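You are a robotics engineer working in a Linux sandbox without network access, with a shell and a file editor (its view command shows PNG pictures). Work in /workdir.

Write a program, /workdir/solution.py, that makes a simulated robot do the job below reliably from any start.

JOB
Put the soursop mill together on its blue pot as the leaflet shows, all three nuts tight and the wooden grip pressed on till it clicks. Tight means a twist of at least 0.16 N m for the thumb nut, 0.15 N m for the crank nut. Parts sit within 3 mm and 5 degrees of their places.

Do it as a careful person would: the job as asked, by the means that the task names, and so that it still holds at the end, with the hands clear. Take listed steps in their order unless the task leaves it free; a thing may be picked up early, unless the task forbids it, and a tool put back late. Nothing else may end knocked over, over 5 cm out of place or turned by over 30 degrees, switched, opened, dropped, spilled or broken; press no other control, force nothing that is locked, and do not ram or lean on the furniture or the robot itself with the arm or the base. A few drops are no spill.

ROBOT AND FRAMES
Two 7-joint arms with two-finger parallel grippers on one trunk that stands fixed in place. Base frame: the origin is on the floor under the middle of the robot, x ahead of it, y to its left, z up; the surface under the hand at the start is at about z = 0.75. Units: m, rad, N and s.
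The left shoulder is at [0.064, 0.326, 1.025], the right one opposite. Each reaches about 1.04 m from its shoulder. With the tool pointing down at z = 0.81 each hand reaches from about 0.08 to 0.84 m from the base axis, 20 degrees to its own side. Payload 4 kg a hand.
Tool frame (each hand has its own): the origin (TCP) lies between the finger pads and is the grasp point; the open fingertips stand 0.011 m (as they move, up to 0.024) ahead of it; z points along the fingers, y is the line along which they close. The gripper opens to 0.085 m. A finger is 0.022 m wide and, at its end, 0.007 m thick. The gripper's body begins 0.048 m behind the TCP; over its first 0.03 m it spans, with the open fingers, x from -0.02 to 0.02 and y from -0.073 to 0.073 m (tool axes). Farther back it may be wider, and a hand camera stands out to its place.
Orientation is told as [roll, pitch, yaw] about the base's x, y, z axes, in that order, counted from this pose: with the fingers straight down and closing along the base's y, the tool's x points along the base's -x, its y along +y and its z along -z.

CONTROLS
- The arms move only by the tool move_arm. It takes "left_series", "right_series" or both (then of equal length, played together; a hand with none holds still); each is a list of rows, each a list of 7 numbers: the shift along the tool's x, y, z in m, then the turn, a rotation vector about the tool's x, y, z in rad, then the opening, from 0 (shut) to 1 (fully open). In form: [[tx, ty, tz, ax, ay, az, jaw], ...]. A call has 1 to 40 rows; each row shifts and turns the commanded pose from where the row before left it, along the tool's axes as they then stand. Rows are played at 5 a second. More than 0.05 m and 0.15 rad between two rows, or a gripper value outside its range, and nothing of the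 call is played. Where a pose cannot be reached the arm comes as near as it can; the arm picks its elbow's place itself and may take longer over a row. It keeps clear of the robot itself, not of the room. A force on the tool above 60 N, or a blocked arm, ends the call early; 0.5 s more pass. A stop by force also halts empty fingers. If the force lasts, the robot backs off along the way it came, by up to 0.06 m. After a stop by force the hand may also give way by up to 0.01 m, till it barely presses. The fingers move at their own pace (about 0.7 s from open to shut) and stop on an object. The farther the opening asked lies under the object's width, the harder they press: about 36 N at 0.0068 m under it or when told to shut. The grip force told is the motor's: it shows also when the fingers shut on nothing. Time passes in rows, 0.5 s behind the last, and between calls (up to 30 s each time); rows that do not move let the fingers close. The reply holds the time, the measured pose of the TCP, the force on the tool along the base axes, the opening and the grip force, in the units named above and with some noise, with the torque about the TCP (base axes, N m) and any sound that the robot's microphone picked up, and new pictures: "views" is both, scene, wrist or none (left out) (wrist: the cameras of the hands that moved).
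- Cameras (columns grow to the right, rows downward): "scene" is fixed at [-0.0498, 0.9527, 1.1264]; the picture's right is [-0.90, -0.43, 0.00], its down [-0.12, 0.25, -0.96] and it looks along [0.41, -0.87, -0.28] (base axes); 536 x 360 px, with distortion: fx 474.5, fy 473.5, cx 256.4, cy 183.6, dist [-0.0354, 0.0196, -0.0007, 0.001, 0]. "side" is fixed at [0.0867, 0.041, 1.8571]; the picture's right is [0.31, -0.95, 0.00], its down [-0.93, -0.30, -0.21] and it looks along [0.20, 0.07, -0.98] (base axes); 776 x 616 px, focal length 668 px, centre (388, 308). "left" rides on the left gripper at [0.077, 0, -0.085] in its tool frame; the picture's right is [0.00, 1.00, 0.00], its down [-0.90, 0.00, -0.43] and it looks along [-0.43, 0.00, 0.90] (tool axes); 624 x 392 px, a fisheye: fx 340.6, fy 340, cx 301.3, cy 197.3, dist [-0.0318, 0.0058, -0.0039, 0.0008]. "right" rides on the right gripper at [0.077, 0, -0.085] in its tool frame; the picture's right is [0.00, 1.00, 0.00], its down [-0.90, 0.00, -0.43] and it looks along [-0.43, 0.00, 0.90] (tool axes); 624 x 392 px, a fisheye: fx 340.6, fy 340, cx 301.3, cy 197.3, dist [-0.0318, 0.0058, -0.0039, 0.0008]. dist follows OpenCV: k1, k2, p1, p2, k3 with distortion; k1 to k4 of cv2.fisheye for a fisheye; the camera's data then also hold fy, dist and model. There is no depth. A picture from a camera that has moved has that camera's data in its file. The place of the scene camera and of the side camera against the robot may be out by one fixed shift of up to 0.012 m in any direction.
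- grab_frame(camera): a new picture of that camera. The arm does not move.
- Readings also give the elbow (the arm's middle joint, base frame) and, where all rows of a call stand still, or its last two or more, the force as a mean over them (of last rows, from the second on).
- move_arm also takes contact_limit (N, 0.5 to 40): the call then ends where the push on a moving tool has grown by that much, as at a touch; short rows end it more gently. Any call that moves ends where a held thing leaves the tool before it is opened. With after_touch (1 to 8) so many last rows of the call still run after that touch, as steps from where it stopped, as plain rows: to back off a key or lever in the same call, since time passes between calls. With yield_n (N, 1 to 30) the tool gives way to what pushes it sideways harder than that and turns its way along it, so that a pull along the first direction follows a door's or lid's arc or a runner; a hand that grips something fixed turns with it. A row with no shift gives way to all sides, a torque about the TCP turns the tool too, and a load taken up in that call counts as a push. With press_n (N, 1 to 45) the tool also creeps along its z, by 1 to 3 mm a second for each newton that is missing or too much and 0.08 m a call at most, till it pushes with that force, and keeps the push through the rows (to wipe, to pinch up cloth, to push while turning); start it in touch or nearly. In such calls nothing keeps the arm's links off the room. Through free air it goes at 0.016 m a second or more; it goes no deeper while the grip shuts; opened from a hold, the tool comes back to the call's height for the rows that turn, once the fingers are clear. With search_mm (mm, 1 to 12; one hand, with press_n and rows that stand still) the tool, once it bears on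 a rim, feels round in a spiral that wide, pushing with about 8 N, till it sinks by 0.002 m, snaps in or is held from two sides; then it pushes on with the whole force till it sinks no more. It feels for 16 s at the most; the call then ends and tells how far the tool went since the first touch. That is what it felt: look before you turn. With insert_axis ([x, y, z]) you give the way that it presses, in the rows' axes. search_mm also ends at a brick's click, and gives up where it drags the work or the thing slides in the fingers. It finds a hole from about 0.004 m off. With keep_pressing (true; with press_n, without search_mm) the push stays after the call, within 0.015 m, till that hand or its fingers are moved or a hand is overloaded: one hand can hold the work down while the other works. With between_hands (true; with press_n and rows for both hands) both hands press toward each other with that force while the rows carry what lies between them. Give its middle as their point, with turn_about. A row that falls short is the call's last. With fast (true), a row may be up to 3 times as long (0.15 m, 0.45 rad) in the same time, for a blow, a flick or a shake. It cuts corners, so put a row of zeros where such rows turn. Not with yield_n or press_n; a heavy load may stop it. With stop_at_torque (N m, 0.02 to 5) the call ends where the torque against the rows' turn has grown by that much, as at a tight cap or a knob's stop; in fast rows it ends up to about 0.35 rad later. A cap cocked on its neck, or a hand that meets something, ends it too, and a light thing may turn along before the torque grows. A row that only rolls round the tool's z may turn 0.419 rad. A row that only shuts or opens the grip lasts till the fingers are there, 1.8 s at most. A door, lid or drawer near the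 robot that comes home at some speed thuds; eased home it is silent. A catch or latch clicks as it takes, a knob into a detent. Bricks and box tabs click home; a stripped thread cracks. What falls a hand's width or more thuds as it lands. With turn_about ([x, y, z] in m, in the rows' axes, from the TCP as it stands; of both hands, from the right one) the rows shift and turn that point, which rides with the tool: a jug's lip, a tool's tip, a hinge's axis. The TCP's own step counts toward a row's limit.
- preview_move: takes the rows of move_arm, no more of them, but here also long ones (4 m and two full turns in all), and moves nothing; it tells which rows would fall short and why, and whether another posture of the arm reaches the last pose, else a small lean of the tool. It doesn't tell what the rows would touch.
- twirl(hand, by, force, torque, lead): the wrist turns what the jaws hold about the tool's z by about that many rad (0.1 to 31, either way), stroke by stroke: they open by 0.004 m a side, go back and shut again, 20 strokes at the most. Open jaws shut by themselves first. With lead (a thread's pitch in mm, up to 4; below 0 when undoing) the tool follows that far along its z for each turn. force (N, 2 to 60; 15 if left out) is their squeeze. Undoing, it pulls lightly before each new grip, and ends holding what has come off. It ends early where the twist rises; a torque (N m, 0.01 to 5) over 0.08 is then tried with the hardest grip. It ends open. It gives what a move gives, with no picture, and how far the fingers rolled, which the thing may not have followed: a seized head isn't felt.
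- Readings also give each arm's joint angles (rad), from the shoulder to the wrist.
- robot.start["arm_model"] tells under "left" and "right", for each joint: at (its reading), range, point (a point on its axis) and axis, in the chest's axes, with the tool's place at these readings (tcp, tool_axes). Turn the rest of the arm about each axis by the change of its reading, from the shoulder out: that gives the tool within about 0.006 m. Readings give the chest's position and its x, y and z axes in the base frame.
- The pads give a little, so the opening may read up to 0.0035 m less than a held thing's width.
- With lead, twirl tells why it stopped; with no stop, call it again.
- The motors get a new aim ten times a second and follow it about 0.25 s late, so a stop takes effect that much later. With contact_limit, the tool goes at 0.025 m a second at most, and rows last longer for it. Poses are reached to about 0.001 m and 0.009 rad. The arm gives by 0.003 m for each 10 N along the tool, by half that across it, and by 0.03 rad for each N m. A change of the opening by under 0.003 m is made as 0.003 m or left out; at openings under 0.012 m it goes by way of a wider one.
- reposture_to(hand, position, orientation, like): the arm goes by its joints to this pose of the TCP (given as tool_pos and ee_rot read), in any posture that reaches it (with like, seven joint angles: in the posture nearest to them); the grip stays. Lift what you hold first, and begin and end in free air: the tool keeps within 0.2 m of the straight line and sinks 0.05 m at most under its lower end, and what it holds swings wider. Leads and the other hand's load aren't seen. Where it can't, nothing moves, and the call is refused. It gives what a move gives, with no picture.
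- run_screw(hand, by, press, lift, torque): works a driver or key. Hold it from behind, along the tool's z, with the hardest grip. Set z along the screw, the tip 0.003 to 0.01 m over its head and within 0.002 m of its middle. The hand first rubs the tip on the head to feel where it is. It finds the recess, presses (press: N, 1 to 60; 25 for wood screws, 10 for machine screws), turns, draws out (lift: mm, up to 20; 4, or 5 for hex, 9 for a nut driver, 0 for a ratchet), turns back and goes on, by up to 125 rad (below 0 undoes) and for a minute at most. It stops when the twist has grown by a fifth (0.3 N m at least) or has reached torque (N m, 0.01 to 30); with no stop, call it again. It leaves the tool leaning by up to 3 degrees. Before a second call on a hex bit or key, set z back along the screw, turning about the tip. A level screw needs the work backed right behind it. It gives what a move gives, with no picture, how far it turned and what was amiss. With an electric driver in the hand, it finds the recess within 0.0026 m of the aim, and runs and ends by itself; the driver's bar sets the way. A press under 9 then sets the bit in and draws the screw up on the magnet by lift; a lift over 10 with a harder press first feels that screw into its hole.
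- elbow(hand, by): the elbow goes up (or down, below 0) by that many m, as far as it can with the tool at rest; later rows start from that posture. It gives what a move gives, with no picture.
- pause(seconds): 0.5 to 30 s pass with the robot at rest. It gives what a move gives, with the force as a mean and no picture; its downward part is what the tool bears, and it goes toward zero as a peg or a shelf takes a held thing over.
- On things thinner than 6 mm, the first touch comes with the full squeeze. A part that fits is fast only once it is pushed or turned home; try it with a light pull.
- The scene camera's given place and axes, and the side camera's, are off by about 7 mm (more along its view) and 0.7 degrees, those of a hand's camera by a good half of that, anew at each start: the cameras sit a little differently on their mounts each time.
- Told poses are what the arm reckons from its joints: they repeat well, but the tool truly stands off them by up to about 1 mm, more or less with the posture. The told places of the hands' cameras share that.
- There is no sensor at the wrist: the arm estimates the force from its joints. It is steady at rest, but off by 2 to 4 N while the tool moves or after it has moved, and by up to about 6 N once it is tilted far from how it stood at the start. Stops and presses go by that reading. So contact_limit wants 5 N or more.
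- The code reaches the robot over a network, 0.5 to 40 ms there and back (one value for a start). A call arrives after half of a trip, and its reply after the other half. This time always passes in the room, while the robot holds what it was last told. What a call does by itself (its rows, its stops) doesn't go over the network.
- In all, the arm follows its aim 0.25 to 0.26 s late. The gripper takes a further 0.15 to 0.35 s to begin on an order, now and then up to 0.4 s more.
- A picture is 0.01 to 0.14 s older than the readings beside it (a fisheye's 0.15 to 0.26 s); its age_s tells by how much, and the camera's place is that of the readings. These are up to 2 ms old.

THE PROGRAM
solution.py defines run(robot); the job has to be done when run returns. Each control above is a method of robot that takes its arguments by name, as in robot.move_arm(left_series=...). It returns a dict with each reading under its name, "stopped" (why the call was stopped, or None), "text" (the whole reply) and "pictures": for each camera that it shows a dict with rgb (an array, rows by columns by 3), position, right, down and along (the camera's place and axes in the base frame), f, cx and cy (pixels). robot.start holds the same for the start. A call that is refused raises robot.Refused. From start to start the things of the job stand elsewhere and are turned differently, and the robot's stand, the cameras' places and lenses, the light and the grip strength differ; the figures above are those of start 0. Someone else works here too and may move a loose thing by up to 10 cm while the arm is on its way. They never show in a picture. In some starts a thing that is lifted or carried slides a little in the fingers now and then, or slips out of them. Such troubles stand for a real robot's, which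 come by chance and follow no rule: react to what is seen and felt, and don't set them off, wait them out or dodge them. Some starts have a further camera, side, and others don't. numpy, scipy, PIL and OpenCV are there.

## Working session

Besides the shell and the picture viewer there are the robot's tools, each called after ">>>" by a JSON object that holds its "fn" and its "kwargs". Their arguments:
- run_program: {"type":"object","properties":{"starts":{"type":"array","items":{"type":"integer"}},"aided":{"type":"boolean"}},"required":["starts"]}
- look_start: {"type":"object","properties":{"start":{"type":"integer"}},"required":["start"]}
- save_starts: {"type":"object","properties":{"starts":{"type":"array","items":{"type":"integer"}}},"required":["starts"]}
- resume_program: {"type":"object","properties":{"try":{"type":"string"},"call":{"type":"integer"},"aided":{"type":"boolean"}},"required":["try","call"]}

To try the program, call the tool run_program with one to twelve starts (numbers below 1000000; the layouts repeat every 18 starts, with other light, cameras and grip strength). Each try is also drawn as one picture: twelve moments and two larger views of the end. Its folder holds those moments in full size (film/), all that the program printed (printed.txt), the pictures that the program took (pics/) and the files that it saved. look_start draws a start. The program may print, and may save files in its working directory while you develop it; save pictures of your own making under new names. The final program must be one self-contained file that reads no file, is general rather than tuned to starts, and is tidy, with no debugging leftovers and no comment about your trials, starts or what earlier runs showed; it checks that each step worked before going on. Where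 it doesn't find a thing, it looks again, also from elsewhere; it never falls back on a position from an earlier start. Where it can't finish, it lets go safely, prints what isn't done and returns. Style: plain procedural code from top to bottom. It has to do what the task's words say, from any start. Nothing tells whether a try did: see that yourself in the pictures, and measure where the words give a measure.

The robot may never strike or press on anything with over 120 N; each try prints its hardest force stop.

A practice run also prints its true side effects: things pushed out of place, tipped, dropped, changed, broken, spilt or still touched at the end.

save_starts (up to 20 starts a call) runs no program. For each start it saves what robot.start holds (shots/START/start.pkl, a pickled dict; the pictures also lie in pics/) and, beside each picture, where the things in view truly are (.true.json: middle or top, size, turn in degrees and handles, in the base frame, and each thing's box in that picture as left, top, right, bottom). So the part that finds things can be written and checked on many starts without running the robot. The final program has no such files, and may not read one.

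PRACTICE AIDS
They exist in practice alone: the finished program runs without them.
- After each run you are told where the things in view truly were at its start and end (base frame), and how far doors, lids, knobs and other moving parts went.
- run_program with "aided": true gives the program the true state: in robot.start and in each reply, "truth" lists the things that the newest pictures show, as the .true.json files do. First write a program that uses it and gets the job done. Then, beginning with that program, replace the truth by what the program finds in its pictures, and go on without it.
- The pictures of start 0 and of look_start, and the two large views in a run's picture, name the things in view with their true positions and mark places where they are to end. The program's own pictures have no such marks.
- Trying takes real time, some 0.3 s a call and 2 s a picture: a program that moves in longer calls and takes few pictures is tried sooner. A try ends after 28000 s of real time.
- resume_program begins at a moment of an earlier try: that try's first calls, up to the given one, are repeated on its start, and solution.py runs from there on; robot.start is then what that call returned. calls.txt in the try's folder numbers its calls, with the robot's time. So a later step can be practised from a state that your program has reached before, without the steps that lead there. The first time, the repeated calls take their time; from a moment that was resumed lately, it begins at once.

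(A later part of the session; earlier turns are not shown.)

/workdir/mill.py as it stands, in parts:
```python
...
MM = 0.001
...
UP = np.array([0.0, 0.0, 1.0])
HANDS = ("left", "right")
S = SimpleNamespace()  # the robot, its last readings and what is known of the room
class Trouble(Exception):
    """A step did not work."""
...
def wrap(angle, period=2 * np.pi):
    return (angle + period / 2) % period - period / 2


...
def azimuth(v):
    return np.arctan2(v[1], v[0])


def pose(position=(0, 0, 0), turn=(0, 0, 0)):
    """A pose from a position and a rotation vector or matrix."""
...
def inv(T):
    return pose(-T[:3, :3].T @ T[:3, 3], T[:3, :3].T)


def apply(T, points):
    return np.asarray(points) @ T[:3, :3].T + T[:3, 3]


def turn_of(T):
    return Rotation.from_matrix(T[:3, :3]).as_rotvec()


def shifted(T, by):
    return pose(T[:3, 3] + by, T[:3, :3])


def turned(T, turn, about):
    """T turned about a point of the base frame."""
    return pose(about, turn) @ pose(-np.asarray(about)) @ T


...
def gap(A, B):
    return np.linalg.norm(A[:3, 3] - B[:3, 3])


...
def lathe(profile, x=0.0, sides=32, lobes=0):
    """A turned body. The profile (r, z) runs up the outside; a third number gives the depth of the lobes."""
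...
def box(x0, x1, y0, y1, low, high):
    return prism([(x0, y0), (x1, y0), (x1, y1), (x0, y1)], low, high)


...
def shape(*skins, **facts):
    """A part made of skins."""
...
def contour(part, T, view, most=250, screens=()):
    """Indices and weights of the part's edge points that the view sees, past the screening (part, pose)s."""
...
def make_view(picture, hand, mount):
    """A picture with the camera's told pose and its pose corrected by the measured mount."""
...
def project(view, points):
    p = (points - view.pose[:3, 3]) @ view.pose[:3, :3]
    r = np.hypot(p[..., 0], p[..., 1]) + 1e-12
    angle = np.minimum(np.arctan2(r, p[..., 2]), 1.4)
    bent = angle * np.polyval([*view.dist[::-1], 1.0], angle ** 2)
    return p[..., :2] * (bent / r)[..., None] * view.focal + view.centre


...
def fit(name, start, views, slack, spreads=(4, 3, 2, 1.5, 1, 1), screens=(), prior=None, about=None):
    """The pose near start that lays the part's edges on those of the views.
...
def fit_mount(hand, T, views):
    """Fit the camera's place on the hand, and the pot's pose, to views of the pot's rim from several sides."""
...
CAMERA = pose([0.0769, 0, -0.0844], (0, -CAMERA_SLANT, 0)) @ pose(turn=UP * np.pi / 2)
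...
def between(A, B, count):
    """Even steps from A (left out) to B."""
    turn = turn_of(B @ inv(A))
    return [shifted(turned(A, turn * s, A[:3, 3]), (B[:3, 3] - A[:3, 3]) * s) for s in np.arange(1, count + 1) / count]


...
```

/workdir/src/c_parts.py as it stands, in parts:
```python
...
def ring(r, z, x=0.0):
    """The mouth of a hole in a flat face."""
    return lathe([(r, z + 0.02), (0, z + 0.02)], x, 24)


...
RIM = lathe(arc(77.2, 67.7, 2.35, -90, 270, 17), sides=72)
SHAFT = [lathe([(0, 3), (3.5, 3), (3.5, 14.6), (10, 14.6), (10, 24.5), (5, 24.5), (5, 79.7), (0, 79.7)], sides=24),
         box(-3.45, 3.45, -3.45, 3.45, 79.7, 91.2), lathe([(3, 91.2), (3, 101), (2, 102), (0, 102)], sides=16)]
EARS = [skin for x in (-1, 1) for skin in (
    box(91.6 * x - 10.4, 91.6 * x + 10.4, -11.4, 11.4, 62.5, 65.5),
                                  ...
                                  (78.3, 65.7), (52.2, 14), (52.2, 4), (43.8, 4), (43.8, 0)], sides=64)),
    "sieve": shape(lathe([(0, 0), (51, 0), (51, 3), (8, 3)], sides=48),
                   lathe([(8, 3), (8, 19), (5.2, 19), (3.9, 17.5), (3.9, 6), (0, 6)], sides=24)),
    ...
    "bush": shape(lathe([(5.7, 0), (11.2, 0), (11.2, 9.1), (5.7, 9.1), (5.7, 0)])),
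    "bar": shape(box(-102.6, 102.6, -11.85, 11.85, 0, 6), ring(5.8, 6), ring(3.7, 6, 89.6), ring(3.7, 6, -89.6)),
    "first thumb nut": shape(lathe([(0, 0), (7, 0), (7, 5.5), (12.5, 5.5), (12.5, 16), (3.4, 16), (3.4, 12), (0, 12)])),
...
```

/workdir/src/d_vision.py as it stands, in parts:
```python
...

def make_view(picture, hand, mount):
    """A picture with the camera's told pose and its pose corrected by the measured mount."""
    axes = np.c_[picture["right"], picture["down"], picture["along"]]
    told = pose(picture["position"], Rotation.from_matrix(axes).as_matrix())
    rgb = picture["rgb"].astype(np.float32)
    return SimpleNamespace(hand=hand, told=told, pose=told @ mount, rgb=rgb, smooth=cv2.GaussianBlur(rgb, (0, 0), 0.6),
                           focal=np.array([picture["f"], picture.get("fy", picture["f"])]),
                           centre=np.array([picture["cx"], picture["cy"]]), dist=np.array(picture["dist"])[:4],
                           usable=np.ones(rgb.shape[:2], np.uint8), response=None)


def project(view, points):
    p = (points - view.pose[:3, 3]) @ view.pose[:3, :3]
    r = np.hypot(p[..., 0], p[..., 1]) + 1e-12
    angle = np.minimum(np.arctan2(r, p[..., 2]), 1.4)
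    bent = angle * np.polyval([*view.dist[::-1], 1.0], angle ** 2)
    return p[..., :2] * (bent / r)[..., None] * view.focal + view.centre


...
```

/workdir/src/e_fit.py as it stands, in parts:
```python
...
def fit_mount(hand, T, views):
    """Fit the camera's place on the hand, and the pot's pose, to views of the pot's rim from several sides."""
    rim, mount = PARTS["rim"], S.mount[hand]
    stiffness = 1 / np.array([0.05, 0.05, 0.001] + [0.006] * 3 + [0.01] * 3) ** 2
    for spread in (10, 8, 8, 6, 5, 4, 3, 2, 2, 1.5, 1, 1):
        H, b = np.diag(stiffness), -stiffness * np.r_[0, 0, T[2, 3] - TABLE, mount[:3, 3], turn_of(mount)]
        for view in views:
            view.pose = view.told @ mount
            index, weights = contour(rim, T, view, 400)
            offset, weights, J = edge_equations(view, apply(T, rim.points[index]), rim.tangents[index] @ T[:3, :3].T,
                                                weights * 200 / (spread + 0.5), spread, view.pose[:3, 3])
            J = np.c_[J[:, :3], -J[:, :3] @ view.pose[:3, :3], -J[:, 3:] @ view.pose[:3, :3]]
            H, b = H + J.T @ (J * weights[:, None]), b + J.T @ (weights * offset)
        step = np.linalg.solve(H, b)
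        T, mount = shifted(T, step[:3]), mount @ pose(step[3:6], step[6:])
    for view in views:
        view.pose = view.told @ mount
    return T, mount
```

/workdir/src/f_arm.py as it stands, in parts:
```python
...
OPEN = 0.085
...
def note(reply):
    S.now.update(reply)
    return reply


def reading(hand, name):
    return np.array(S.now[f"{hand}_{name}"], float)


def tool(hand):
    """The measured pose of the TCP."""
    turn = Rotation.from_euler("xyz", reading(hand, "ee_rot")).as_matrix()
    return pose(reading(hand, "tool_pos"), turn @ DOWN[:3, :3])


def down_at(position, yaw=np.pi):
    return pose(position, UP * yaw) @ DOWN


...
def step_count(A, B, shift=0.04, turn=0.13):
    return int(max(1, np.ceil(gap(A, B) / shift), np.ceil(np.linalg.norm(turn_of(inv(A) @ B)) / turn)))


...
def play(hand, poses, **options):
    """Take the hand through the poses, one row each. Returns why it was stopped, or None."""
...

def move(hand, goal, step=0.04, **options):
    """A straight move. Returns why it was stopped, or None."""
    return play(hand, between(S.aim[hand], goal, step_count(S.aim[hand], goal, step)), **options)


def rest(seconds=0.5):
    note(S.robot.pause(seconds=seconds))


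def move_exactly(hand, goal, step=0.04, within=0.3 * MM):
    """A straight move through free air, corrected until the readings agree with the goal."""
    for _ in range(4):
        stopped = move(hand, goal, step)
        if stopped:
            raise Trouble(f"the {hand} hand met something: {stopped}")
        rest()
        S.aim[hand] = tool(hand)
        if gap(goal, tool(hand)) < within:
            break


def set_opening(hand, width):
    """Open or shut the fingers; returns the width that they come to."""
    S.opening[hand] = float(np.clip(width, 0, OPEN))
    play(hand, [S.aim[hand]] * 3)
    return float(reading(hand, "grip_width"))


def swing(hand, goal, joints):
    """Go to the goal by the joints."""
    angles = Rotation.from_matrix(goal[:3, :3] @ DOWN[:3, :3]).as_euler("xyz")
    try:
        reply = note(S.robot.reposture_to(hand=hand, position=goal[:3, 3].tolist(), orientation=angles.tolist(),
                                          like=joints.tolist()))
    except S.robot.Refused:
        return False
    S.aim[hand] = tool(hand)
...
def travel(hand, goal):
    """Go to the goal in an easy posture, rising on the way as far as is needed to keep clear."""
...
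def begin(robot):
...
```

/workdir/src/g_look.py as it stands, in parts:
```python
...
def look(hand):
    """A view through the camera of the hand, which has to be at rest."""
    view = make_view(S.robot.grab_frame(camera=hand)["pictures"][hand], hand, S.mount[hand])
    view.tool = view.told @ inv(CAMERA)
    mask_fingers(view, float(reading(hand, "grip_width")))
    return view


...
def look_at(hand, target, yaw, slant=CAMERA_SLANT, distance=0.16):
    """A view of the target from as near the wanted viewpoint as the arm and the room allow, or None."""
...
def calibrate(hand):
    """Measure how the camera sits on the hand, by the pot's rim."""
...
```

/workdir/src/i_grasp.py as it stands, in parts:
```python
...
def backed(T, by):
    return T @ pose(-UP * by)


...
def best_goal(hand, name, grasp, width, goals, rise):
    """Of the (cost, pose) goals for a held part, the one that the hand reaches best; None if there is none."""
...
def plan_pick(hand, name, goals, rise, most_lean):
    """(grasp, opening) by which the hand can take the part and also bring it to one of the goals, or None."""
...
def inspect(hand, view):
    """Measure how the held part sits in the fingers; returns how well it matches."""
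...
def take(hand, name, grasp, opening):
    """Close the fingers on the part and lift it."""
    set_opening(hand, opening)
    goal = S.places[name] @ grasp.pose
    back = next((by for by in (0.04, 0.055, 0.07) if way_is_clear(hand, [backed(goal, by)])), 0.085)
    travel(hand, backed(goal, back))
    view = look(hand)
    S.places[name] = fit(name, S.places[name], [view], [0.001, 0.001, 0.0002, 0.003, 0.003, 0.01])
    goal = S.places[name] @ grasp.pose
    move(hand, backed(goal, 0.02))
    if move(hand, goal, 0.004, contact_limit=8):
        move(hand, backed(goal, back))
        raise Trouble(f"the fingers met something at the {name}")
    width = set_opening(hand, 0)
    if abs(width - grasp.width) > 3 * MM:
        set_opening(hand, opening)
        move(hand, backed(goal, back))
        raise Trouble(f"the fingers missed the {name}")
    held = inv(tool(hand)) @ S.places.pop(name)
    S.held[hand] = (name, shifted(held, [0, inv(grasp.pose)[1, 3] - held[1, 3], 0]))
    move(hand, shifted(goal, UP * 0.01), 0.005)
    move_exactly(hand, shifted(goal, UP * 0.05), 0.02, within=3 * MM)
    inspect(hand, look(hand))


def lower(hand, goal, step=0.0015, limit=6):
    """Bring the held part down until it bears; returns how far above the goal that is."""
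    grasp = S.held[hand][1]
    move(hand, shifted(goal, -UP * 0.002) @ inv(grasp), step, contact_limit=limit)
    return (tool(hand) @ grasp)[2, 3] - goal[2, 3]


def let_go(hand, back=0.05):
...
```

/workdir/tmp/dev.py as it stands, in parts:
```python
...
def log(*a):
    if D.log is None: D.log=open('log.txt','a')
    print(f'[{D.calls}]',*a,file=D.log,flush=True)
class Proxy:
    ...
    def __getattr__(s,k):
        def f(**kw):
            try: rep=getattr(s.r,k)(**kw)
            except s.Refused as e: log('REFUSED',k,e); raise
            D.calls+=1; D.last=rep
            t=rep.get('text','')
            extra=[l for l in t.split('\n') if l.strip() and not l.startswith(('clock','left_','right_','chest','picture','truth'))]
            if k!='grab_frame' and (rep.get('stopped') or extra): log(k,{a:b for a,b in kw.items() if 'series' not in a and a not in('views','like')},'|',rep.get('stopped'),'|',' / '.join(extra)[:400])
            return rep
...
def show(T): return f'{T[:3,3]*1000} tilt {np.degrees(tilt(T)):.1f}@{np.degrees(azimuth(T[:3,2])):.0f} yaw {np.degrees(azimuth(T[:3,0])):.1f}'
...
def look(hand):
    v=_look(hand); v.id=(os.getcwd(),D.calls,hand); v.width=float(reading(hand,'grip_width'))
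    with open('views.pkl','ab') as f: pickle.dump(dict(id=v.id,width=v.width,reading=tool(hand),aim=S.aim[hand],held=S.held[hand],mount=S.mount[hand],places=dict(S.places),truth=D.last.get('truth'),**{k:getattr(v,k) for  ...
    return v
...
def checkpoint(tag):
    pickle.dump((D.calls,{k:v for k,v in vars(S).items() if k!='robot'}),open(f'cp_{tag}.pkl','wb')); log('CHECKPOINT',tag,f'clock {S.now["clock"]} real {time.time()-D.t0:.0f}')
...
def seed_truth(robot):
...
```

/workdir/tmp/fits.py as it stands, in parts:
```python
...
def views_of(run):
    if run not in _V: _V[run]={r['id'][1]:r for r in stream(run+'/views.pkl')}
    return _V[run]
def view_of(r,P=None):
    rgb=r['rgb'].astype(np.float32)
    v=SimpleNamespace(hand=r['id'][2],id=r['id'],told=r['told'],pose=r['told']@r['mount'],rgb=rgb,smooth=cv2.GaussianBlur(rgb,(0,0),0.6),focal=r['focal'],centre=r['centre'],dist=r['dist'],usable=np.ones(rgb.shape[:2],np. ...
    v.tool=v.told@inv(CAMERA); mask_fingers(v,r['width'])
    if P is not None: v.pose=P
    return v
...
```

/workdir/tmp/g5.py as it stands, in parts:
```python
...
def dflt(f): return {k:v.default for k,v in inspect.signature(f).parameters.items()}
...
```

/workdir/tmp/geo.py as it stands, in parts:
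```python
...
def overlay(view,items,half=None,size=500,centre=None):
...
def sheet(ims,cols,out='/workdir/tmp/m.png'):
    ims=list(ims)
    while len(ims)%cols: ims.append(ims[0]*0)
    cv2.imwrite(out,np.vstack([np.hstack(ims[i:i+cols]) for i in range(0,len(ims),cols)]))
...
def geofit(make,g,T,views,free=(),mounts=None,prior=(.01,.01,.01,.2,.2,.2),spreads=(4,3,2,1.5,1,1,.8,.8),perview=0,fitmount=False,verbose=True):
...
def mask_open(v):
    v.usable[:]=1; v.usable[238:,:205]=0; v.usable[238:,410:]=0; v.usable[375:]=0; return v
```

```bash
cd /workdir && cat > tmp/a.py <<'E'
import sys; sys.path.insert(0,'/workdir/tmp')
from fits import *
R=views_of('/workdir/runs/007_start13')
P2=pickle.load(open('/workdir/runs/006_start13/pics.pkl','rb'))
sets=[[view_of(r) for i,r in R.items() if i<38 and r['id'][2]==h] for h in HANDS]
for h,ids in (('left',range(5)),('right',range(5,10))):
    V=[]
    for i in ids:
        v=mask_open(make_view(P2[i],h,np.eye(4))); v.rec=dict(reading=P2[i]['tool'][h]); V.append(v)
    sets.append(V)
sets=[sets[0]+sets[2],sets[1]+sets[3]]
S.mount={h:np.eye(4) for h in HANDS}
for V in sets:
    told=[v.told for v in V]
    for share in (0,0.5,1):
        for v,t in zip(V,told):
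            A=v.rec['reading']@CAMERA; v.told=between(t,A,2)[0] if share==.5 else (A if share else t)
        T,M=fit_mount(V[0].hand,pose([.405,.1335,.75]),V)
        d=np.array([fit('rim',T,[v],[.01,.01,.01,1e-5,1e-5,1e-5],(2,1.5,1,1))[:3,3]-T[:3,3] for v in V])*1000
        print(V[0].hand,share,T[:3,3]*1000,M[:3,3]*1000,turn_of(M)*1000,'res',d.std(0))
print(P2[0]['position'],P2[0]['right'],P2[0].keys())
E
python3 tmp/a.py
```

```text
left 0 [405.094 133.475 750.321] [ 3.771 -2.34   1.667] [-11.438  -7.351  16.613] res [0.176 0.087 0.246]
left 0.5 [405.452 133.669 750.506] [ 3.493 -2.428  1.591] [-11.923  -5.908  14.932] res [0.12  0.083 0.252]
left 1 [405.808 133.855 750.654] [ 3.189 -2.56   1.548] [-12.515  -4.33   13.13 ] res [0.092 0.126 0.292]
right 0 [405.219 133.431 750.567] [ 2.478 -0.669 -0.14 ] [-2.947  3.445 -2.971] res [0.108 0.124 0.171]
right 0.5 [405.213 133.451 750.324] [ 2.869 -0.774 -0.093] [-3.392  1.764 -0.552] res [0.105 0.095 0.166]
right 1 [405.208 133.471 750.078] [ 3.202 -0.858 -0.044] [-3.766  0.373  1.545] res [0.136 0.101 0.199]
[0.405 0.005 0.973] [-1.    -0.004  0.001] dict_keys(['position', 'right', 'down', 'along', 'f', 'cx', 'cy', 'fy', 'dist', 'model', 'age_s', 'rgb', 'tag', 'hand', 'tool', 'q', 'width'])
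```

```bash
cd /workdir && cat > tmp/v.py <<'E'
# raw crop of a stored view: run id[:cx:cy:half] ...
import sys; sys.path.insert(0,'/workdir/tmp')
from fits import *
run=glob.glob('/workdir/runs/'+sys.argv[1]+'*')[0]; cols=int(sys.argv[2]); R=views_of(run); o=[]; size=1500//cols
for a in sys.argv[3:]:
    a=list(map(int,a.split(':'))); im=R[a[0]]['rgb'][:,:,::-1]
    if len(a)>1:
        cx,cy,h=a[1:]; im=cv2.copyMakeBorder(im,200,200,200,200,0)[200+cy-h:200+cy+h,200+cx-h:200+cx+h]; im=cv2.resize(im[::-1,::-1],(size,size),interpolation=cv2.INTER_CUBIC)
    else: im=cv2.resize(im[::-1,::-1],(size,size*392//624),interpolation=cv2.INTER_CUBIC)
    cv2.putText(im,str(a[0]),(3,14),0,0.5,(0,255,255),1); o.append(im)
sheet(o,cols)
E
python3 tmp/v.py 007 2 103:300:170:130 116:300:200:130
```

```text
(no output)
```

View /workdir/tmp/m.png

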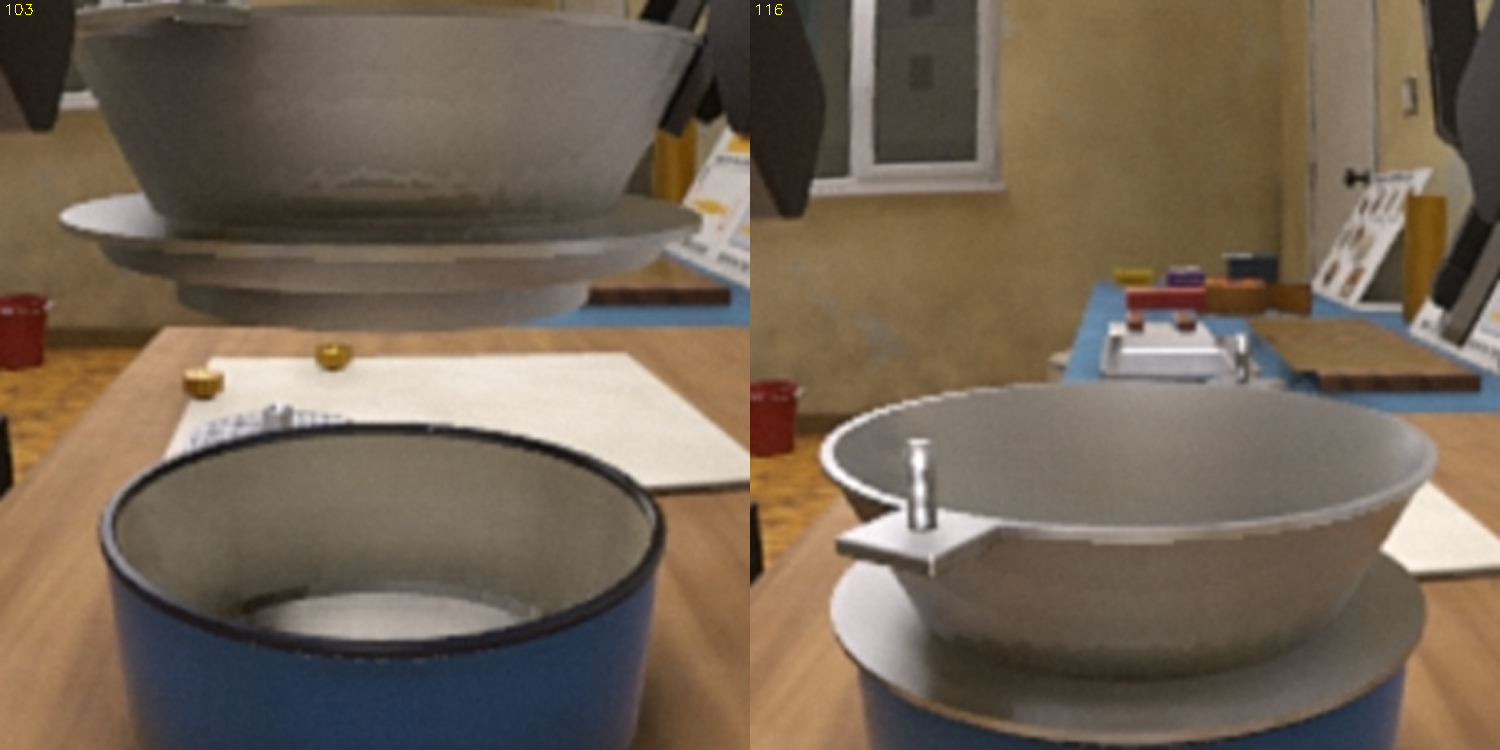

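```bash
cd /workdir && cat > tmp/a.py <<'E'
import sys; sys.path.insert(0,'/workdir/tmp')
from fits import *
from g5 import dflt
R=views_of('/workdir/runs/007_start13')
M={'left':pose([.003189,-.00256,.001548],[-.012515,-.00433,.01313]),'right':pose([.003202,-.000858,-.000044],[-.003766,.000373,.001545])}
def vw(i):
    v=view_of(R[i]); v.pose=v.rec['reading']@CAMERA@M[v.hand]; return v
def hopper(ro=81.5,ri=78.3,zr=65.7,l1=52.2,l0=43.8,zl=4,fr=84,fz=22,ex=102,ew=11.4,ez=65.5,sx=89.6,sr=3,sz=82.6,et=3,b=55,w=59):
    sk=[lathe([(l0,0),(b,0),(b,13),(71,13),(74,20),(fr,20),(fr,fz),(w,fz),(ro,zr),(ri,zr),(l1,14),(l1,zl),(l0,zl),(l0,0)],sides=96)]
    for s in (1,-1):
        a,c=sorted((s*80,s*ex)); sk+=[box(a,c,-ew,ew,ez-et,ez),lathe([(sr,ez),(sr,sz-.5),(sr-.5,sz),(0,sz)],x=s*sx,sides=16)]
    return shape(*sk)
V=[vw(i) for i in (115,116,121,124)]
g=dflt(hopper); T=pose([.4045,.1335,.8],UP*np.radians(-117.5))
g,T,_,_=geofit(hopper,g,T,V,[k for k in g if k not in('b',)],prior=(.01,.01,1e-6,1e-5,1e-5,.1),spreads=(3,2,2,1.5,1,1,1,1),perview=.3)
p=hopper(**g); ims=[]
for v in V:
    for s in (1,-1):
        c=project(v,apply(T,[s*.09,0,.07])); pts=[]
        i,w=contour(p,T,v,6000); 
        import geo
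        old=geo.contour; geo.contour=lambda a,b,c,d:old(a,b,c,4000)
        ims.append(overlay(v,[(p,T)],half=45,size=375,centre=c)); geo.contour=old
sheet(ims,4)
E
cd tmp && python3 a.py
```

```text
pos [404.164 133.2   800.   ] tilt 0.0 yaw -117.6 {'ro': 81.98, 'ri': 78.79, 'zr': 65.53, 'l1': 53.1, 'l0': 43.68, 'zl': 1.37, 'fr': 82.9, 'fz': 20.04, 'ex': 102.48, 'ew': 11.51, 'ez': 64.62, 'sx': 90.29, 'sr': 2.7, 'sz': 82.16, 'et': 0.13, 'w': 57.18}
 rms/score [[0.6, 0.61, 0.37, 0.38], [0.28, 0.2, 0.36, 0.35]]
```

View /workdir/tmp/m.png

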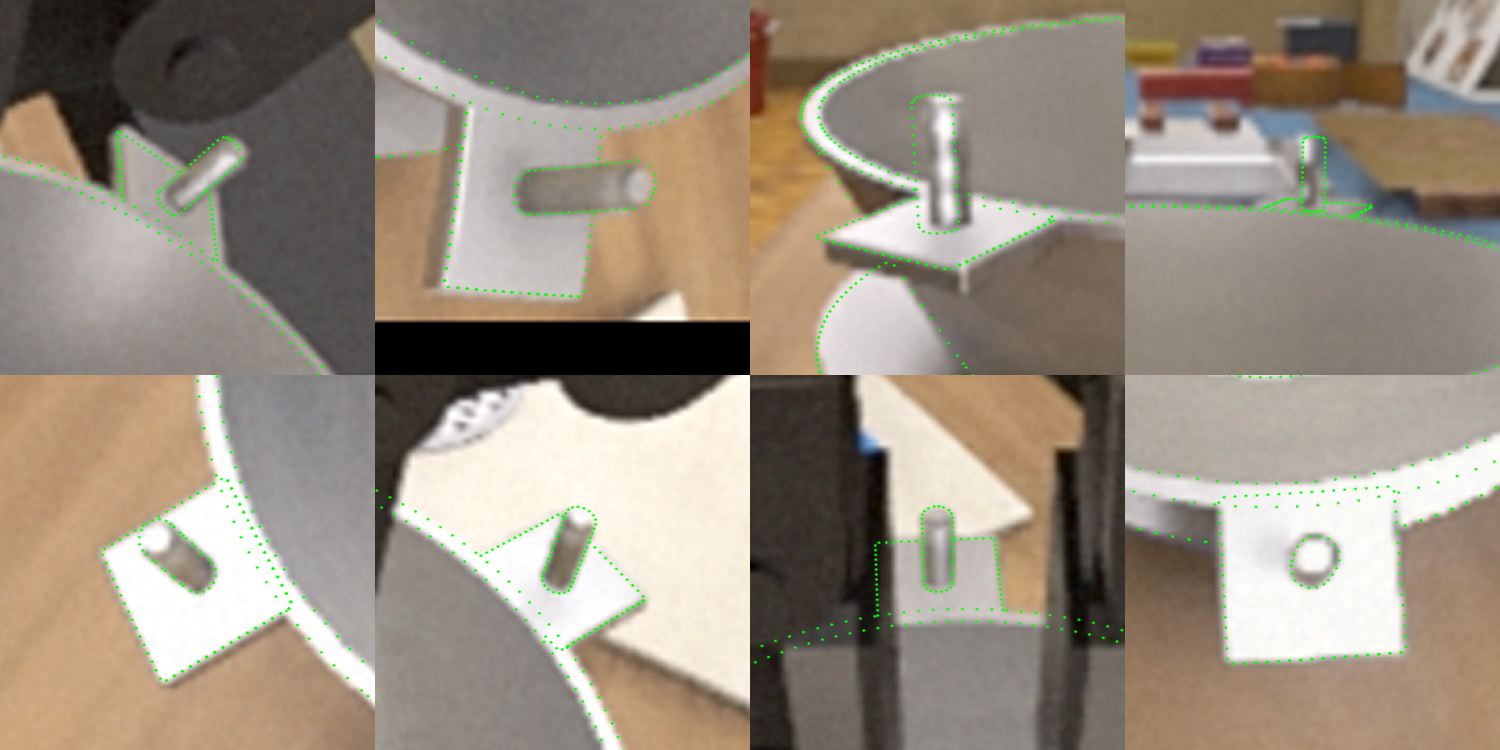

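```bash
cd /workdir && python3 - <<'E'
s=open('src/c_parts.py').read()
a=s.index('EARS = ['); b=s.index('    "sieve": shape')
s=s[:a]+'''STUD = 0.0899
EARS = [skin for x in (-1, 1) for skin in (
    box(91.2 * x - 11.1, 91.2 * x + 11.1, -11.5, 11.5, 61.2, 65.2),
    lathe([(2.9, 65.2), (2.9, 82), (2.4, 82.5), (0, 82.5)], x * STUD / MM, 16))]

PARTS = {
    "rim": shape(RIM),
    "ears": shape(*EARS),
    "shaft": shape(*SHAFT),
    "pot": shape(RIM, lathe([(0, 0), (77.5, 0), (77.5, 66), (75.5, 66), (75.5, 3), (0, 3)], sides=48)),
    "hopper": shape(*EARS, lathe([(43.8, 0), (55, 0), (55, 13), (71, 13), (74, 20), (83.6, 20), (83.6, 21.5), (58.3, 21.5),
                                  (81.7, 65.5), (78.5, 65.5), (52.5, 14), (52.5, 3), (43.8, 3), (43.8, 0)], sides=64)),
'''+s[b:]
s=s.replace('ring(3.7, 6, 89.6), ring(3.7, 6, -89.6)','ring(3.7, 6, 89.9), ring(3.7, 6, -89.9)')
open('src/c_parts.py','w').write(s)

s=open('src/d_vision.py').read()
a=s.index('def make_view'); b=s.index('def project')
s=s[:a]+'''def make_view(picture, at, mount):
    """A picture taken with the tool at a pose, by a camera that sits off its drawn place by mount."""
    rgb = picture["rgb"].astype(np.float32)
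    return SimpleNamespace(tool=at, pose=at @ CAMERA @ mount, rgb=rgb, smooth=cv2.GaussianBlur(rgb, (0, 0), 0.6),
                           focal=np.array([picture["f"], picture.get("fy", picture["f"])]),
                           centre=np.array([picture["cx"], picture["cy"]]), dist=np.array(picture["dist"])[:4],
                           usable=np.ones(rgb.shape[:2], np.uint8))


'''+s[b:]
open('src/d_vision.py','w').write(s)
s=open('src/e_fit.py').read().replace('view.told @ mount','view.tool @ CAMERA @ mount'); open('src/e_fit.py','w').write(s)
s=open('src/g_look.py').read().replace('''[hand], hand, S.mount[hand])
    view.tool = view.told @ inv(CAMERA)
''','''[hand], tool(hand), S.mount[hand])
'''); open('src/g_look.py','w').write(s)

s=open('src/f_arm.py').read()
a=s.index('def move(hand'); b=s.index('def set_opening')
s=s[:a]+'''def move(hand, goal, step=0.04, **options):
    """A straight move, with a short last row, which the arm follows most exactly. Returns why it was stopped."""
    start = S.aim[hand]
    count, fine = step_count(start, goal, step), step_count(start, goal, 0.004, 0.04)
    poses = between(start, goal, count)
    if fine > 2 * count:
        poses.insert(-1, between(start, goal, fine)[-2])
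    return play(hand, poses, **options)


def rest(seconds=0.5):
    note(S.robot.pause(seconds=seconds))


def glide(hand, goal, step=0.04):
    """A straight move through free air, ending at rest."""
    stopped = move(hand, goal, step)
    if stopped:
        raise Trouble(f"the {hand} hand met something: {stopped}")
    rest()
    S.aim[hand] = tool(hand)
    if gap(goal, tool(hand)) > 0.005:
        raise Trouble(f"the {hand} hand fell short of {goal[:3, 3].round(3)}")


def settle(hand, goal):
    """Go to the goal exactly. The arm ignores steps under a millimetre, so corrections come from above."""
    glide(hand, goal, 0.02)
    for _ in range(2):
        if gap(goal, tool(hand)) > 0.25 * MM:
            play(hand, [shifted(goal, UP * 0.004), goal])
            rest()
            S.aim[hand] = tool(hand)


'''+s[b:]
import re
s=re.sub(r'move_exactly\((hand, \w+), within=\d \* MM\)',r'glide(\1)',s)
open('src/f_arm.py','w').write(s)
s=open('src/i_grasp.py').read()
s=re.sub(r'move_exactly\((.*), within=\d \* MM\)',r'glide(\1)',s)
s=s.replace("    move(hand, backed(goal, 0.02))\n","    glide(hand, backed(goal, 0.02))\n")
open('src/i_grasp.py','w').write(s)

s=open('tmp/dev.py').read()
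s=s.replace("('told','focal'","('tool','focal'").replace("'picture','truth'))]","'picture','truth','left joints','right joints','stopped in row'))]").replace("rep.get('stopped'),'|'","(rep.get('stopped') or '')[:110],'|'")
open('tmp/dev.py','w').write(s)
s=open('tmp/fits.py').read()
s=s.replace("told=r['told'],pose=r['told']@r['mount']","tool=r['reading'],pose=r['reading']@CAMERA@r['mount']").replace("v.tool=v.told@inv(CAMERA); ","")
open('tmp/fits.py','w').write(s)
E
grep -n move_exactly src/*.py
cat > tmp/x1.py <<'E'
HOME={'left':down_at([0.35,0.5,1.06]),'right':down_at([0.35,-0.36,1.06])}
FLAT=[0.01,0.01,0.0003,0.002,0.002,0.3]
def close_up(hand,name,slack=FLAT,dist=None):
    T=S.places[name]; c=apply(T,PARTS[name].middle); dist=dist or 0.14+0.9*PARTS[name].radius
    V=[look_at(hand,c,np.radians(y),distance=dist) for y in (120,240)]
    S.places[name]=fit(name,T,[v for v in V if v],slack,(8,6,5,4,3,2,1.5,1,1)); return V
def spins(T,n=24): return [(0,T@pose(turn=UP*a)) for a in np.arange(n)*2*np.pi/n]
def fetch(hand,name,goals,rise,lean=0):
    set_opening(hand,OPEN); close_up(hand,name)
    t=time.time(); g=plan_pick(hand,name,goals,rise,lean); log('plan',name,g and (show(S.places[name]@g[0].pose),g[1]),time.time()-t)
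    take(hand,name,*g); log('width',reading(hand,'grip_width'),'force',reading(hand,'wrist_force'),'torque',reading(hand,'torque'))
    return best_goal(hand,name,S.held[hand][1],reading(hand,'grip_width'),goals,rise)
def screens(*out):
    return [(PARTS[n],S.places[n]) for n in S.mounted if n not in out]+[(PARTS[h[0]],tool(k)@h[1]) for k,h in S.held.items() if h]
def hover(hand,goal,up,turns=(1.2,0)):
    V=[]
    for a in turns:
        T=shifted(goal,UP*up)@inv(S.held[hand][1])
        T=turned(T,UP*a*(-1 if wrap(azimuth(T[:3,0]))>0 else 1),goal[:3,3])
        travel(hand,T); v=look(hand); inspect(hand,v); V.append(v)
        n,G=S.held[hand]; hull=cv2.convexHull(np.round(project(v,apply(v.tool@G,PARTS[n].cloud))).astype(np.int32))
        if n not in('hopper','rotor'): cv2.fillConvexPoly(v.usable,hull,0)
    return V
def mscreens(*out): return [(PARTS[n],S.places[n]) for n in S.mounted if n not in out]
def at(T,p): return pose(p,T[:3,:3])
def put(hand,name,entry,goal,step=0.0015,release=True):
    G=S.held[hand][1]; glide(hand,shifted(entry,UP*0.004)@inv(G)); settle(hand,entry@inv(G)); log('entry err',(tool(hand)@G)[:3,3]*1000-entry[:3,3]*1000)
    r=lower(hand,goal,step); log('LOWER',name,'short',round(r*1000,2),'at',show(tool(hand)@G),'F',reading(hand,'wrist_force'))
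    if release: let_go(hand); S.mounted.append(name)
    return r
def run(robot):
    robot=Proxy(robot); begin(robot); seed_truth(robot); S.mounted=[]
    for h in HANDS: travel(h,HOME[h])
    for h in HANDS[::-1]:
        log('cal',calibrate(h),show(S.places['pot']),S.mount[h][:3,3]*1000,turn_of(S.mount[h])*1000)
        travel(h,HOME[h])
    checkpoint('cal'); h='left'
    pot=S.places['pot']; yaw=azimuth(pot[:3,3]-[0.064,0.326,0])+np.pi/2
    goal=fetch(h,'hopper',spins(pose(pot[:3,3]+UP*0.05,UP*yaw),2),0.06)
    hover(h,goal,0.06,(0,))
    put(h,'hopper',shifted(goal,UP*0.012),goal)
    set_opening(h,OPEN); V=close_up(h,'hopper',[.003,.003,.001,.005,.005,.03])
    H=S.places['hopper']=fit('ears',S.places['hopper'],V,[.0005,.0005,.0005,.002,.002,.03],screens=mscreens())
    checkpoint('hopper')
    goal=fetch(h,'sieve',spins(H@pose(UP*0.003)),0.08)
    V=hover(h,goal,0.085); H=S.places['hopper']=fit('hopper',H,V,[.003,.003,.0005,.002,.002,.001])
    goal=at(goal,apply(H,UP*0.003)); put(h,'sieve',shifted(goal,UP*0.015),goal)
    V=[look(h),look_at(h,apply(goal,UP*0.015),np.radians(90))]; S.places['sieve']=fit('sieve',S.places['sieve'],V,[.002,.002,.002,.02,.02,.001],screens=mscreens('sieve'))
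    travel(h,HOME[h]); checkpoint('sieve'); h='right'
    goal=fetch(h,'rotor',spins(pose(S.places['sieve'][:3,3]+UP*0.004,UP*(azimuth(H[:3,0]))),2),0.08)
    V=hover(h,goal,0.08); Sv=S.places['sieve']=fit('sieve',S.places['sieve'],V,[.002,.002,.0005,.002,.002,.001],screens=mscreens('sieve'))
    goal=at(goal,apply(Sv,UP*0.004)); put(h,'rotor',shifted(goal,UP*0.016),goal)
    V=[look(h),look_at(h,apply(goal,UP*0.06),np.radians(120))]; S.places['rotor']=fit('rotor',S.places['rotor'],V,[.002,.002,.002,.02,.02,.1],screens=mscreens('rotor'))
    checkpoint('rotor')
    for name,z in (('spring',0.0245),('bush',0.046)):
        R=S.places['rotor']
        goal=fetch(h,name,spins(pose(apply(R,UP*z))),0.125-z)
        V=hover(h,goal,0.125-z); R=S.places['rotor']=fit('shaft',R,V,[.001,.001,.0005,.015,.015,.01],screens=mscreens('rotor'),about=(0,0,.015))
        goal=at(goal,apply(R,UP*z)); put(h,name,at(goal,apply(R,UP*0.104)),goal,0.002)
        V=[look(h)]; fit(name,S.places[name],V,[.0005,.0005,.005,.002,.002,.001],screens=mscreens(name))
        checkpoint(name)
    goal=fetch(h,'bar',spins(H@pose(UP*0.0652),2),0.07)
    V=hover(h,goal,0.07,(1.5,0)); R=S.places['rotor']=fit('shaft',R,V,[.001,.001,.0005,.015,.015,.01],screens=mscreens('rotor'),about=(0,0,.015))
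    H0=H; H=S.places['hopper']=fit('ears',H,V,[.002,.002,.0005,.002,.002,.03],screens=mscreens()); goal=H@inv(H0)@goal
    put(h,'bar',at(goal,apply(R,UP*0.104)),goal)
    V=[look(h),look_at(h,apply(goal,UP*0.0),np.radians(150),distance=0.2)]; fit('bar',S.places['bar'],V,[.002,.002,.005,.02,.02,.02],screens=mscreens('bar'))
    travel(h,HOME[h]); checkpoint('bar')
E
cat tmp/dev.py tmp/x1.py > tmp/extra.py && python3 build.py tmp/extra.py && python3 -c "import solution"
```

```text
(no output)
```

>>> {"fn": "run_program", "kwargs": {"starts": [13], "aided": true}}

```text
start 13: the program ran to its end; ended at 475 s after 305 calls; force stops 0; side effects: none; picture: runs/008_start13/film.png
truly, at the start (base frame, m): enamel catch pot middle [0.405, 0.134, 0.785], turned -16.0 degrees; mill hopper middle [0.531, 0.505, 0.799], turned 175.0 degrees; sieve disc middle [0.353, 0.37, 0.768], turned -87.0 degrees; red paddle rotor middle [0.489, -0.228, 0.809], turned 5.0 degrees; coil spring middle [0.465, -0.356, 0.761], turned 50.0 degrees; brass bush middle [0.532, -0.101, 0.763], turned -175.0 degrees; bridge bar middle [0.321, -0.191, 0.771], turned -87.0 degrees; crank arm middle [0.572, -0.046, 0.773], turned 63.0 degrees; thumb nut middle [0.299, 0.456, 0.766], turned 77.0 degrees; thumb nut middle [0.376, 0.529, 0.766], turned -162.0 degrees; crank nut middle [0.557, -0.148, 0.767], turned -178.0 degrees; wooden crank grip middle [0.371, -0.177, 0.771], turned -66.0 degrees; soursop mill parts board middle [0.431, -0.185, 0.764], turned -87.0 degrees; soursop mill parts board middle [0.446, 0.434, 0.754], turned -87.0 degrees; soursop mill leaflet middle [0.72, 0.091, 0.883], turned -90.0 degrees
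truly, at the end (base frame, m): enamel catch pot middle [0.405, 0.134, 0.785], turned -16.0 degrees; mill hopper middle [0.406, 0.134, 0.841], turned -117.0 degrees; sieve disc middle [0.407, 0.134, 0.814], turned -86.0 degrees; red paddle rotor middle [0.407, 0.134, 0.861], turned 62.0 degrees; coil spring middle [0.407, 0.134, 0.845], turned 50.0 degrees; brass bush middle [0.407, 0.134, 0.861], turned -178.0 degrees; bridge bar middle [0.406, 0.134, 0.869], turned 63.0 degrees; crank arm middle [0.572, -0.046, 0.773], turned 63.0 degrees; thumb nut middle [0.299, 0.456, 0.766], turned 77.0 degrees; thumb nut middle [0.376, 0.529, 0.766], turned -162.0 degrees; crank nut middle [0.557, -0.148, 0.767], turned -178.0 degrees; wooden crank grip middle [0.376, -0.174, 0.771], turned 12.0 degrees; soursop mill parts board middle [0.446, 0.434, 0.754], turned -87.0 degrees; soursop mill parts board middle [0.431, -0.185, 0.764], turned -87.0 degrees
```

```bash
cd /workdir && cat runs/008_start13/log.txt | cut -c1-190
```

```text
[19] cal 0.6998049979693172 [405.16 133.55 750.44] tilt 0.0@0 yaw -16.0 [ 3.03 -0.93 -0.26] [-4.66  0.41  1.3 ]
[36] cal 0.7061647555196827 [405.88 133.91 750.77] tilt 0.0@0 yaw -16.0 [ 2.74 -2.65  1.4 ] [-13.07  -2.55  12.09]
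[38] CHECKPOINT cal clock 82.7 real 61
[45] fit hopper [42, 45] [530.29 506.37 758.24] tilt 0.0@-63 yaw 174.0 d [-0.71  1.37  0.49] m [0.46 0.43]
[45] plan hopper ('[542.96 426.06 826.53] tilt 153.2@99 yaw 9.0', 0.0235) 0.06664490699768066
[49] fit hopper [49] [531.11 506.31 758.27] tilt 0.2@-52 yaw 173.7 d [ 0.82 -0.05  0.04] m [0.43]
[57] fit hopper [57] [ -1.12 -42.07  97.61] tilt 153.4@-90 yaw -167.0 d [-1.21 -0.37  0.06] m [0.38]
[57] width 0.0027 force [-1.5 -1.6 -5.5] torque [ 0.   -0.01 -0.04]
[60] fit hopper [60] [ -1.21 -42.12  97.61] tilt 153.6@-90 yaw -167.1 d [-0.08 -0.05 -0.  ] m [0.43]
[68] entry err [ 0.18 -0.02 -0.25]
[69] LOWER hopper short -0.6 at [405.7  134.36 800.17] tilt 0.4@50 yaw -119.4 F [-0.4 -0.7  1.7]
[80] fit hopper [77, 80] [406.28 133.52 800.85] tilt 0.2@49 yaw -117.9 d [ 0.58 -0.84  0.68] m [0.57 0.58]
[80] fit ears [77, 80] [406.32 133.3  800.33] tilt 0.2@51 yaw -117.8 d [ 0.04 -0.21 -0.52] m [0.5  0.48]
[80] CHECKPOINT hopper clock 147.0 real 119
[87] fit sieve [84, 87] [353.34 370.66 758.34] tilt 0.0@149 yaw -88.7 d [ 0.34  0.66 -0.16] m [0.52 0.44]
[87] plan sieve ('[353.34 370.66 788.8 ] tilt 180.0@-31 yaw 1.3', 0.036000000000000004) 0.08583188056945801
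[91] fit sieve [91] [353.94 370.52 758.21] tilt 0.1@180 yaw -88.7 d [ 0.59 -0.14 -0.13] m [0.45]
[99] fit sieve [99] [-0.7   0.28 30.45] tilt 179.6@-46 yaw 89.8 d [-0.33  0.28  0.46] m [0.45]
[99] width 0.016 force [-0.9 -1.7 -1.7] torque [0.25 0.06 0.01]
[105] fit sieve [105] [-0.76  0.37 30.55] tilt 179.2@-15 yaw 89.8 d [-0.06  0.09  0.1 ] m [0.57]
[108] fit sieve [108] [-0.85  0.36 30.73] tilt 179.1@-10 yaw 89.8 d [-0.08 -0.01  0.19] m [0.57]
[108] fit hopper [105, 108] [406.26 132.93 800.19] tilt 0.2@42 yaw -117.8 d [-0.06 -0.38 -0.14] m [0.46 0.52]
[116] entry err [-0.33  0.21 -0.23]
[117] move_arm {'contact_limit': 6} | stopped in row 12 (left hand): the force on the tool changed by as much as was asked; the commanded pose now l | 
[117] LOWER sieve short 0.47 at [406.23 133.12 803.66] tilt 0.3@40 yaw -87.8 F [-1.2  0.7  1.5]
[125] fit sieve [122, 125] [406.36 133.3  803.94] tilt 0.3@80 yaw -87.8 d [0.13 0.17 0.28] m [0.59 0.59]
[127] CHECKPOINT sieve clock 216.7 real 182
[134] fit rotor [131, 134] [ 489.05 -227.46  758.24] tilt 0.0@48 yaw 5.5 d [0.05 0.54 0.24] m [0.68 0.64]
[134] plan rotor ('[ 489.07 -227.44  841.29] tilt 180.0@-132 yaw 5.5', 0.03) 0.03500103950500488
[141] fit rotor [141] [ 489.06 -227.52  758.2 ] tilt 0.1@44 yaw 5.6 d [ 0.01 -0.06 -0.05] m [0.69]
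[149] fit rotor [149] [ 1.11 -0.33 83.15] tilt 179.7@145 yaw -0.0 d [ 0.05 -0.33  0.35] m [0.65]
[149] width 0.01 force [ 0.2 -0.3 -0.4] torque [ 0.01 -0.02 -0.09]
[154] fit rotor [154] [ 0.98 -0.3  83.26] tilt 179.8@82 yaw 0.1 d [-0.13  0.03  0.11] m [0.57]
[157] fit rotor [157] [ 1.08 -0.2  83.24] tilt 179.9@117 yaw 0.0 d [ 0.1   0.1  -0.02] m [0.54]
[157] fit sieve [154, 157] [406.05 133.01 804.29] tilt 0.3@80 yaw -87.8 d [-0.31 -0.29  0.35] m [0.48 0.49]
[165] entry err [ 0.48 -0.22  0.17]
[166] move_arm {'contact_limit': 6} | stopped in row 13 (right hand): the force on the tool changed by as much as was asked; the commanded pose now  | 
[166] LOWER rotor short 1.28 at [406.53 134.22 809.57] tilt 0.3@-81 yaw 62.2 F [0.2 0.5 2.8]
[177] fit rotor [171, 177] [406.58 134.01 809.91] tilt 0.1@-65 yaw 62.2 d [ 0.05 -0.22  0.35] m [0.59 0.63]
[177] CHECKPOINT rotor clock 285.4 real 242
[184] fit spring [181, 184] [ 464.88 -356.07  749.74] tilt 0.0@31 yaw 44.8 d [-0.12 -0.07 -0.51] m [0.57 0.48]
[184] plan spring ('[ 464.89 -356.06  781.69] tilt 180.0@-149 yaw -0.2', 0.0368) 0.03790092468261719
[188] fit spring [188] [ 464.82 -356.11  749.73] tilt 0.0@35 yaw 44.8 d [-0.06 -0.04 -0.01] m [0.44]
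[196] fit spring [196] [ 0.03 -0.01 31.62] tilt 179.1@-19 yaw -45.1 d [-0.28 -0.01  0.05] m [0.39]
[196] width 0.0177 force [0.5 0.1 0.5] torque [-0.26  0.03 -0.19]
[199] fit spring [199] [-0.18 -0.19 31.62] tilt 178.5@-6 yaw -45.1 d [-0.22 -0.18 -0.  ] m [0.3]
[202] fit spring [202] [-1.05  0.06 31.53] tilt 177.5@-7 yaw -45.1 d [-0.87  0.25 -0.08] m [0.44]
[202] fit shaft [199, 202] [406.35 133.73 810.04] tilt 0.2@36 yaw 62.2 d [-0.23 -0.27  0.13] m [0.55 0.52]
[210] entry err [-0.06 -0.6  -0.09]
[211] move_arm {'contact_limit': 6} | stopped in row 16 (right hand): the force on the tool changed by as much as was asked; the commanded pose now  | 
[211] LOWER spring short 55.51 at [406.7  134.9  890.05] tilt 0.0@7 yaw 45.2 F [-0.5 -0.4  1.7]
[216] fit spring [216] [406.71 134.34 889.35] tilt 0.0@5 yaw 45.2 d [ 0.01 -0.57 -0.7 ] m [0.17]
[216] CHECKPOINT spring clock 339.2 real 290
[223] fit bush [220, 223] [ 531.79 -100.97  757.78] tilt 0.0@-52 yaw -177.1 d [-0.21  0.03 -0.67] m [0.55 0.51]
[223] plan bush ('[ 531.8  -100.97  783.98] tilt 180.0@128 yaw 2.9', 0.0424) 0.03572440147399902
[227] fit bush [227] [ 531.67 -100.98  757.78] tilt 0.0@-44 yaw -177.1 d [-0.13 -0.01  0.  ] m [0.53]
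[235] fit bush [235] [ 0.86 -0.06 26.66] tilt 179.2@-14 yaw 180.0 d [ 0.17 -0.06  0.35] m [0.69]
[235] width 0.0219 force [ 0.3 -0.5 -0.4] torque [-0.09 -0.05 -0.09]
[240] fit bush [240] [ 0.72 -0.15 26.74] tilt 178.3@-10 yaw 180.0 d [-0.14 -0.08  0.08] m [0.49]
[243] fit bush [243] [ 0.64 -0.1  26.96] tilt 178.2@-10 yaw 180.0 d [-0.08  0.04  0.23] m [0.6]
[243] fit shaft [240, 243] [406.47 133.77 810.01] tilt 0.1@-83 yaw 62.2 d [ 0.12  0.04 -0.03] m [0.48 0.37]
[251] entry err [ 0.13 -0.6  -0.05]
[252] LOWER bush short -0.74 at [405.37 133.55 855.27] tilt 0.2@-104 yaw -180.0 F [0.7 0.  4.2]
[257] fit bush [257] [405.6  133.49 853.67] tilt 0.2@-104 yaw -180.0 d [ 0.23 -0.06 -1.6 ] m [0.52]
[257] CHECKPOINT bush clock 395.8 real 354
[265] fit bar [262, 265] [ 320.24 -191.26  767.97] tilt 0.0@-28 yaw -86.9 d [-0.76 -0.26 -0.02] m [0.58 0.55]
[265] plan bar ('[ 320.24 -191.26  793.1 ] tilt 180.0@152 yaw -86.9', 0.0437) 0.025722026824951172
[269] fit bar [269] [ 320.53 -191.31  767.93] tilt 0.0@-80 yaw -86.7 d [ 0.29 -0.06 -0.04] m [0.65]
[277] fit bar [277] [ 0.1  -0.02 25.87] tilt 179.5@-1 yaw 0.3 d [ 0.13 -0.02  0.4 ] m [0.69]
[277] width 0.024 force [ 0.3 -0.6  1.2] torque [-0.12 -0.18 -0.08]
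[280] fit bar [280] [ 0.17 -0.05 26.11] tilt 178.5@-1 yaw 0.2 d [ 0.08 -0.03  0.24] m [0.67]
[283] fit bar [283] [-0.02 -0.08 26.25] tilt 178.7@-0 yaw 0.3 d [-0.2  -0.02  0.14] m [0.64]
[283] fit shaft [280, 283] [406.47 133.77 810.01] tilt 0.1@-83 yaw 62.2 d [0. 0. 0.] m [0. 0.]
[283] fit ears [280, 283] [405.61 132.89 799.88] tilt 0.2@43 yaw -116.9 d [-0.65 -0.04 -0.31] m [0.54 0.  ]
[291] entry err [-0.77 -0.51  0.35]
[292] move_arm {'contact_limit': 6} | stopped in row 35 (right hand): the force on the tool changed by as much as was asked; the commanded pose now  | 
[292] LOWER bar short -0.12 at [405.88 134.41 864.96] tilt 0.3@85 yaw 63.0 F [-0.6  0.3  3. ]
[303] fit bar [297, 303] [406.36 134.43 865.75] tilt 0.2@138 yaw 63.1 d [0.48 0.02 0.8 ] m [0.7  0.68]
[305] CHECKPOINT bar clock 475.1 real 432
```

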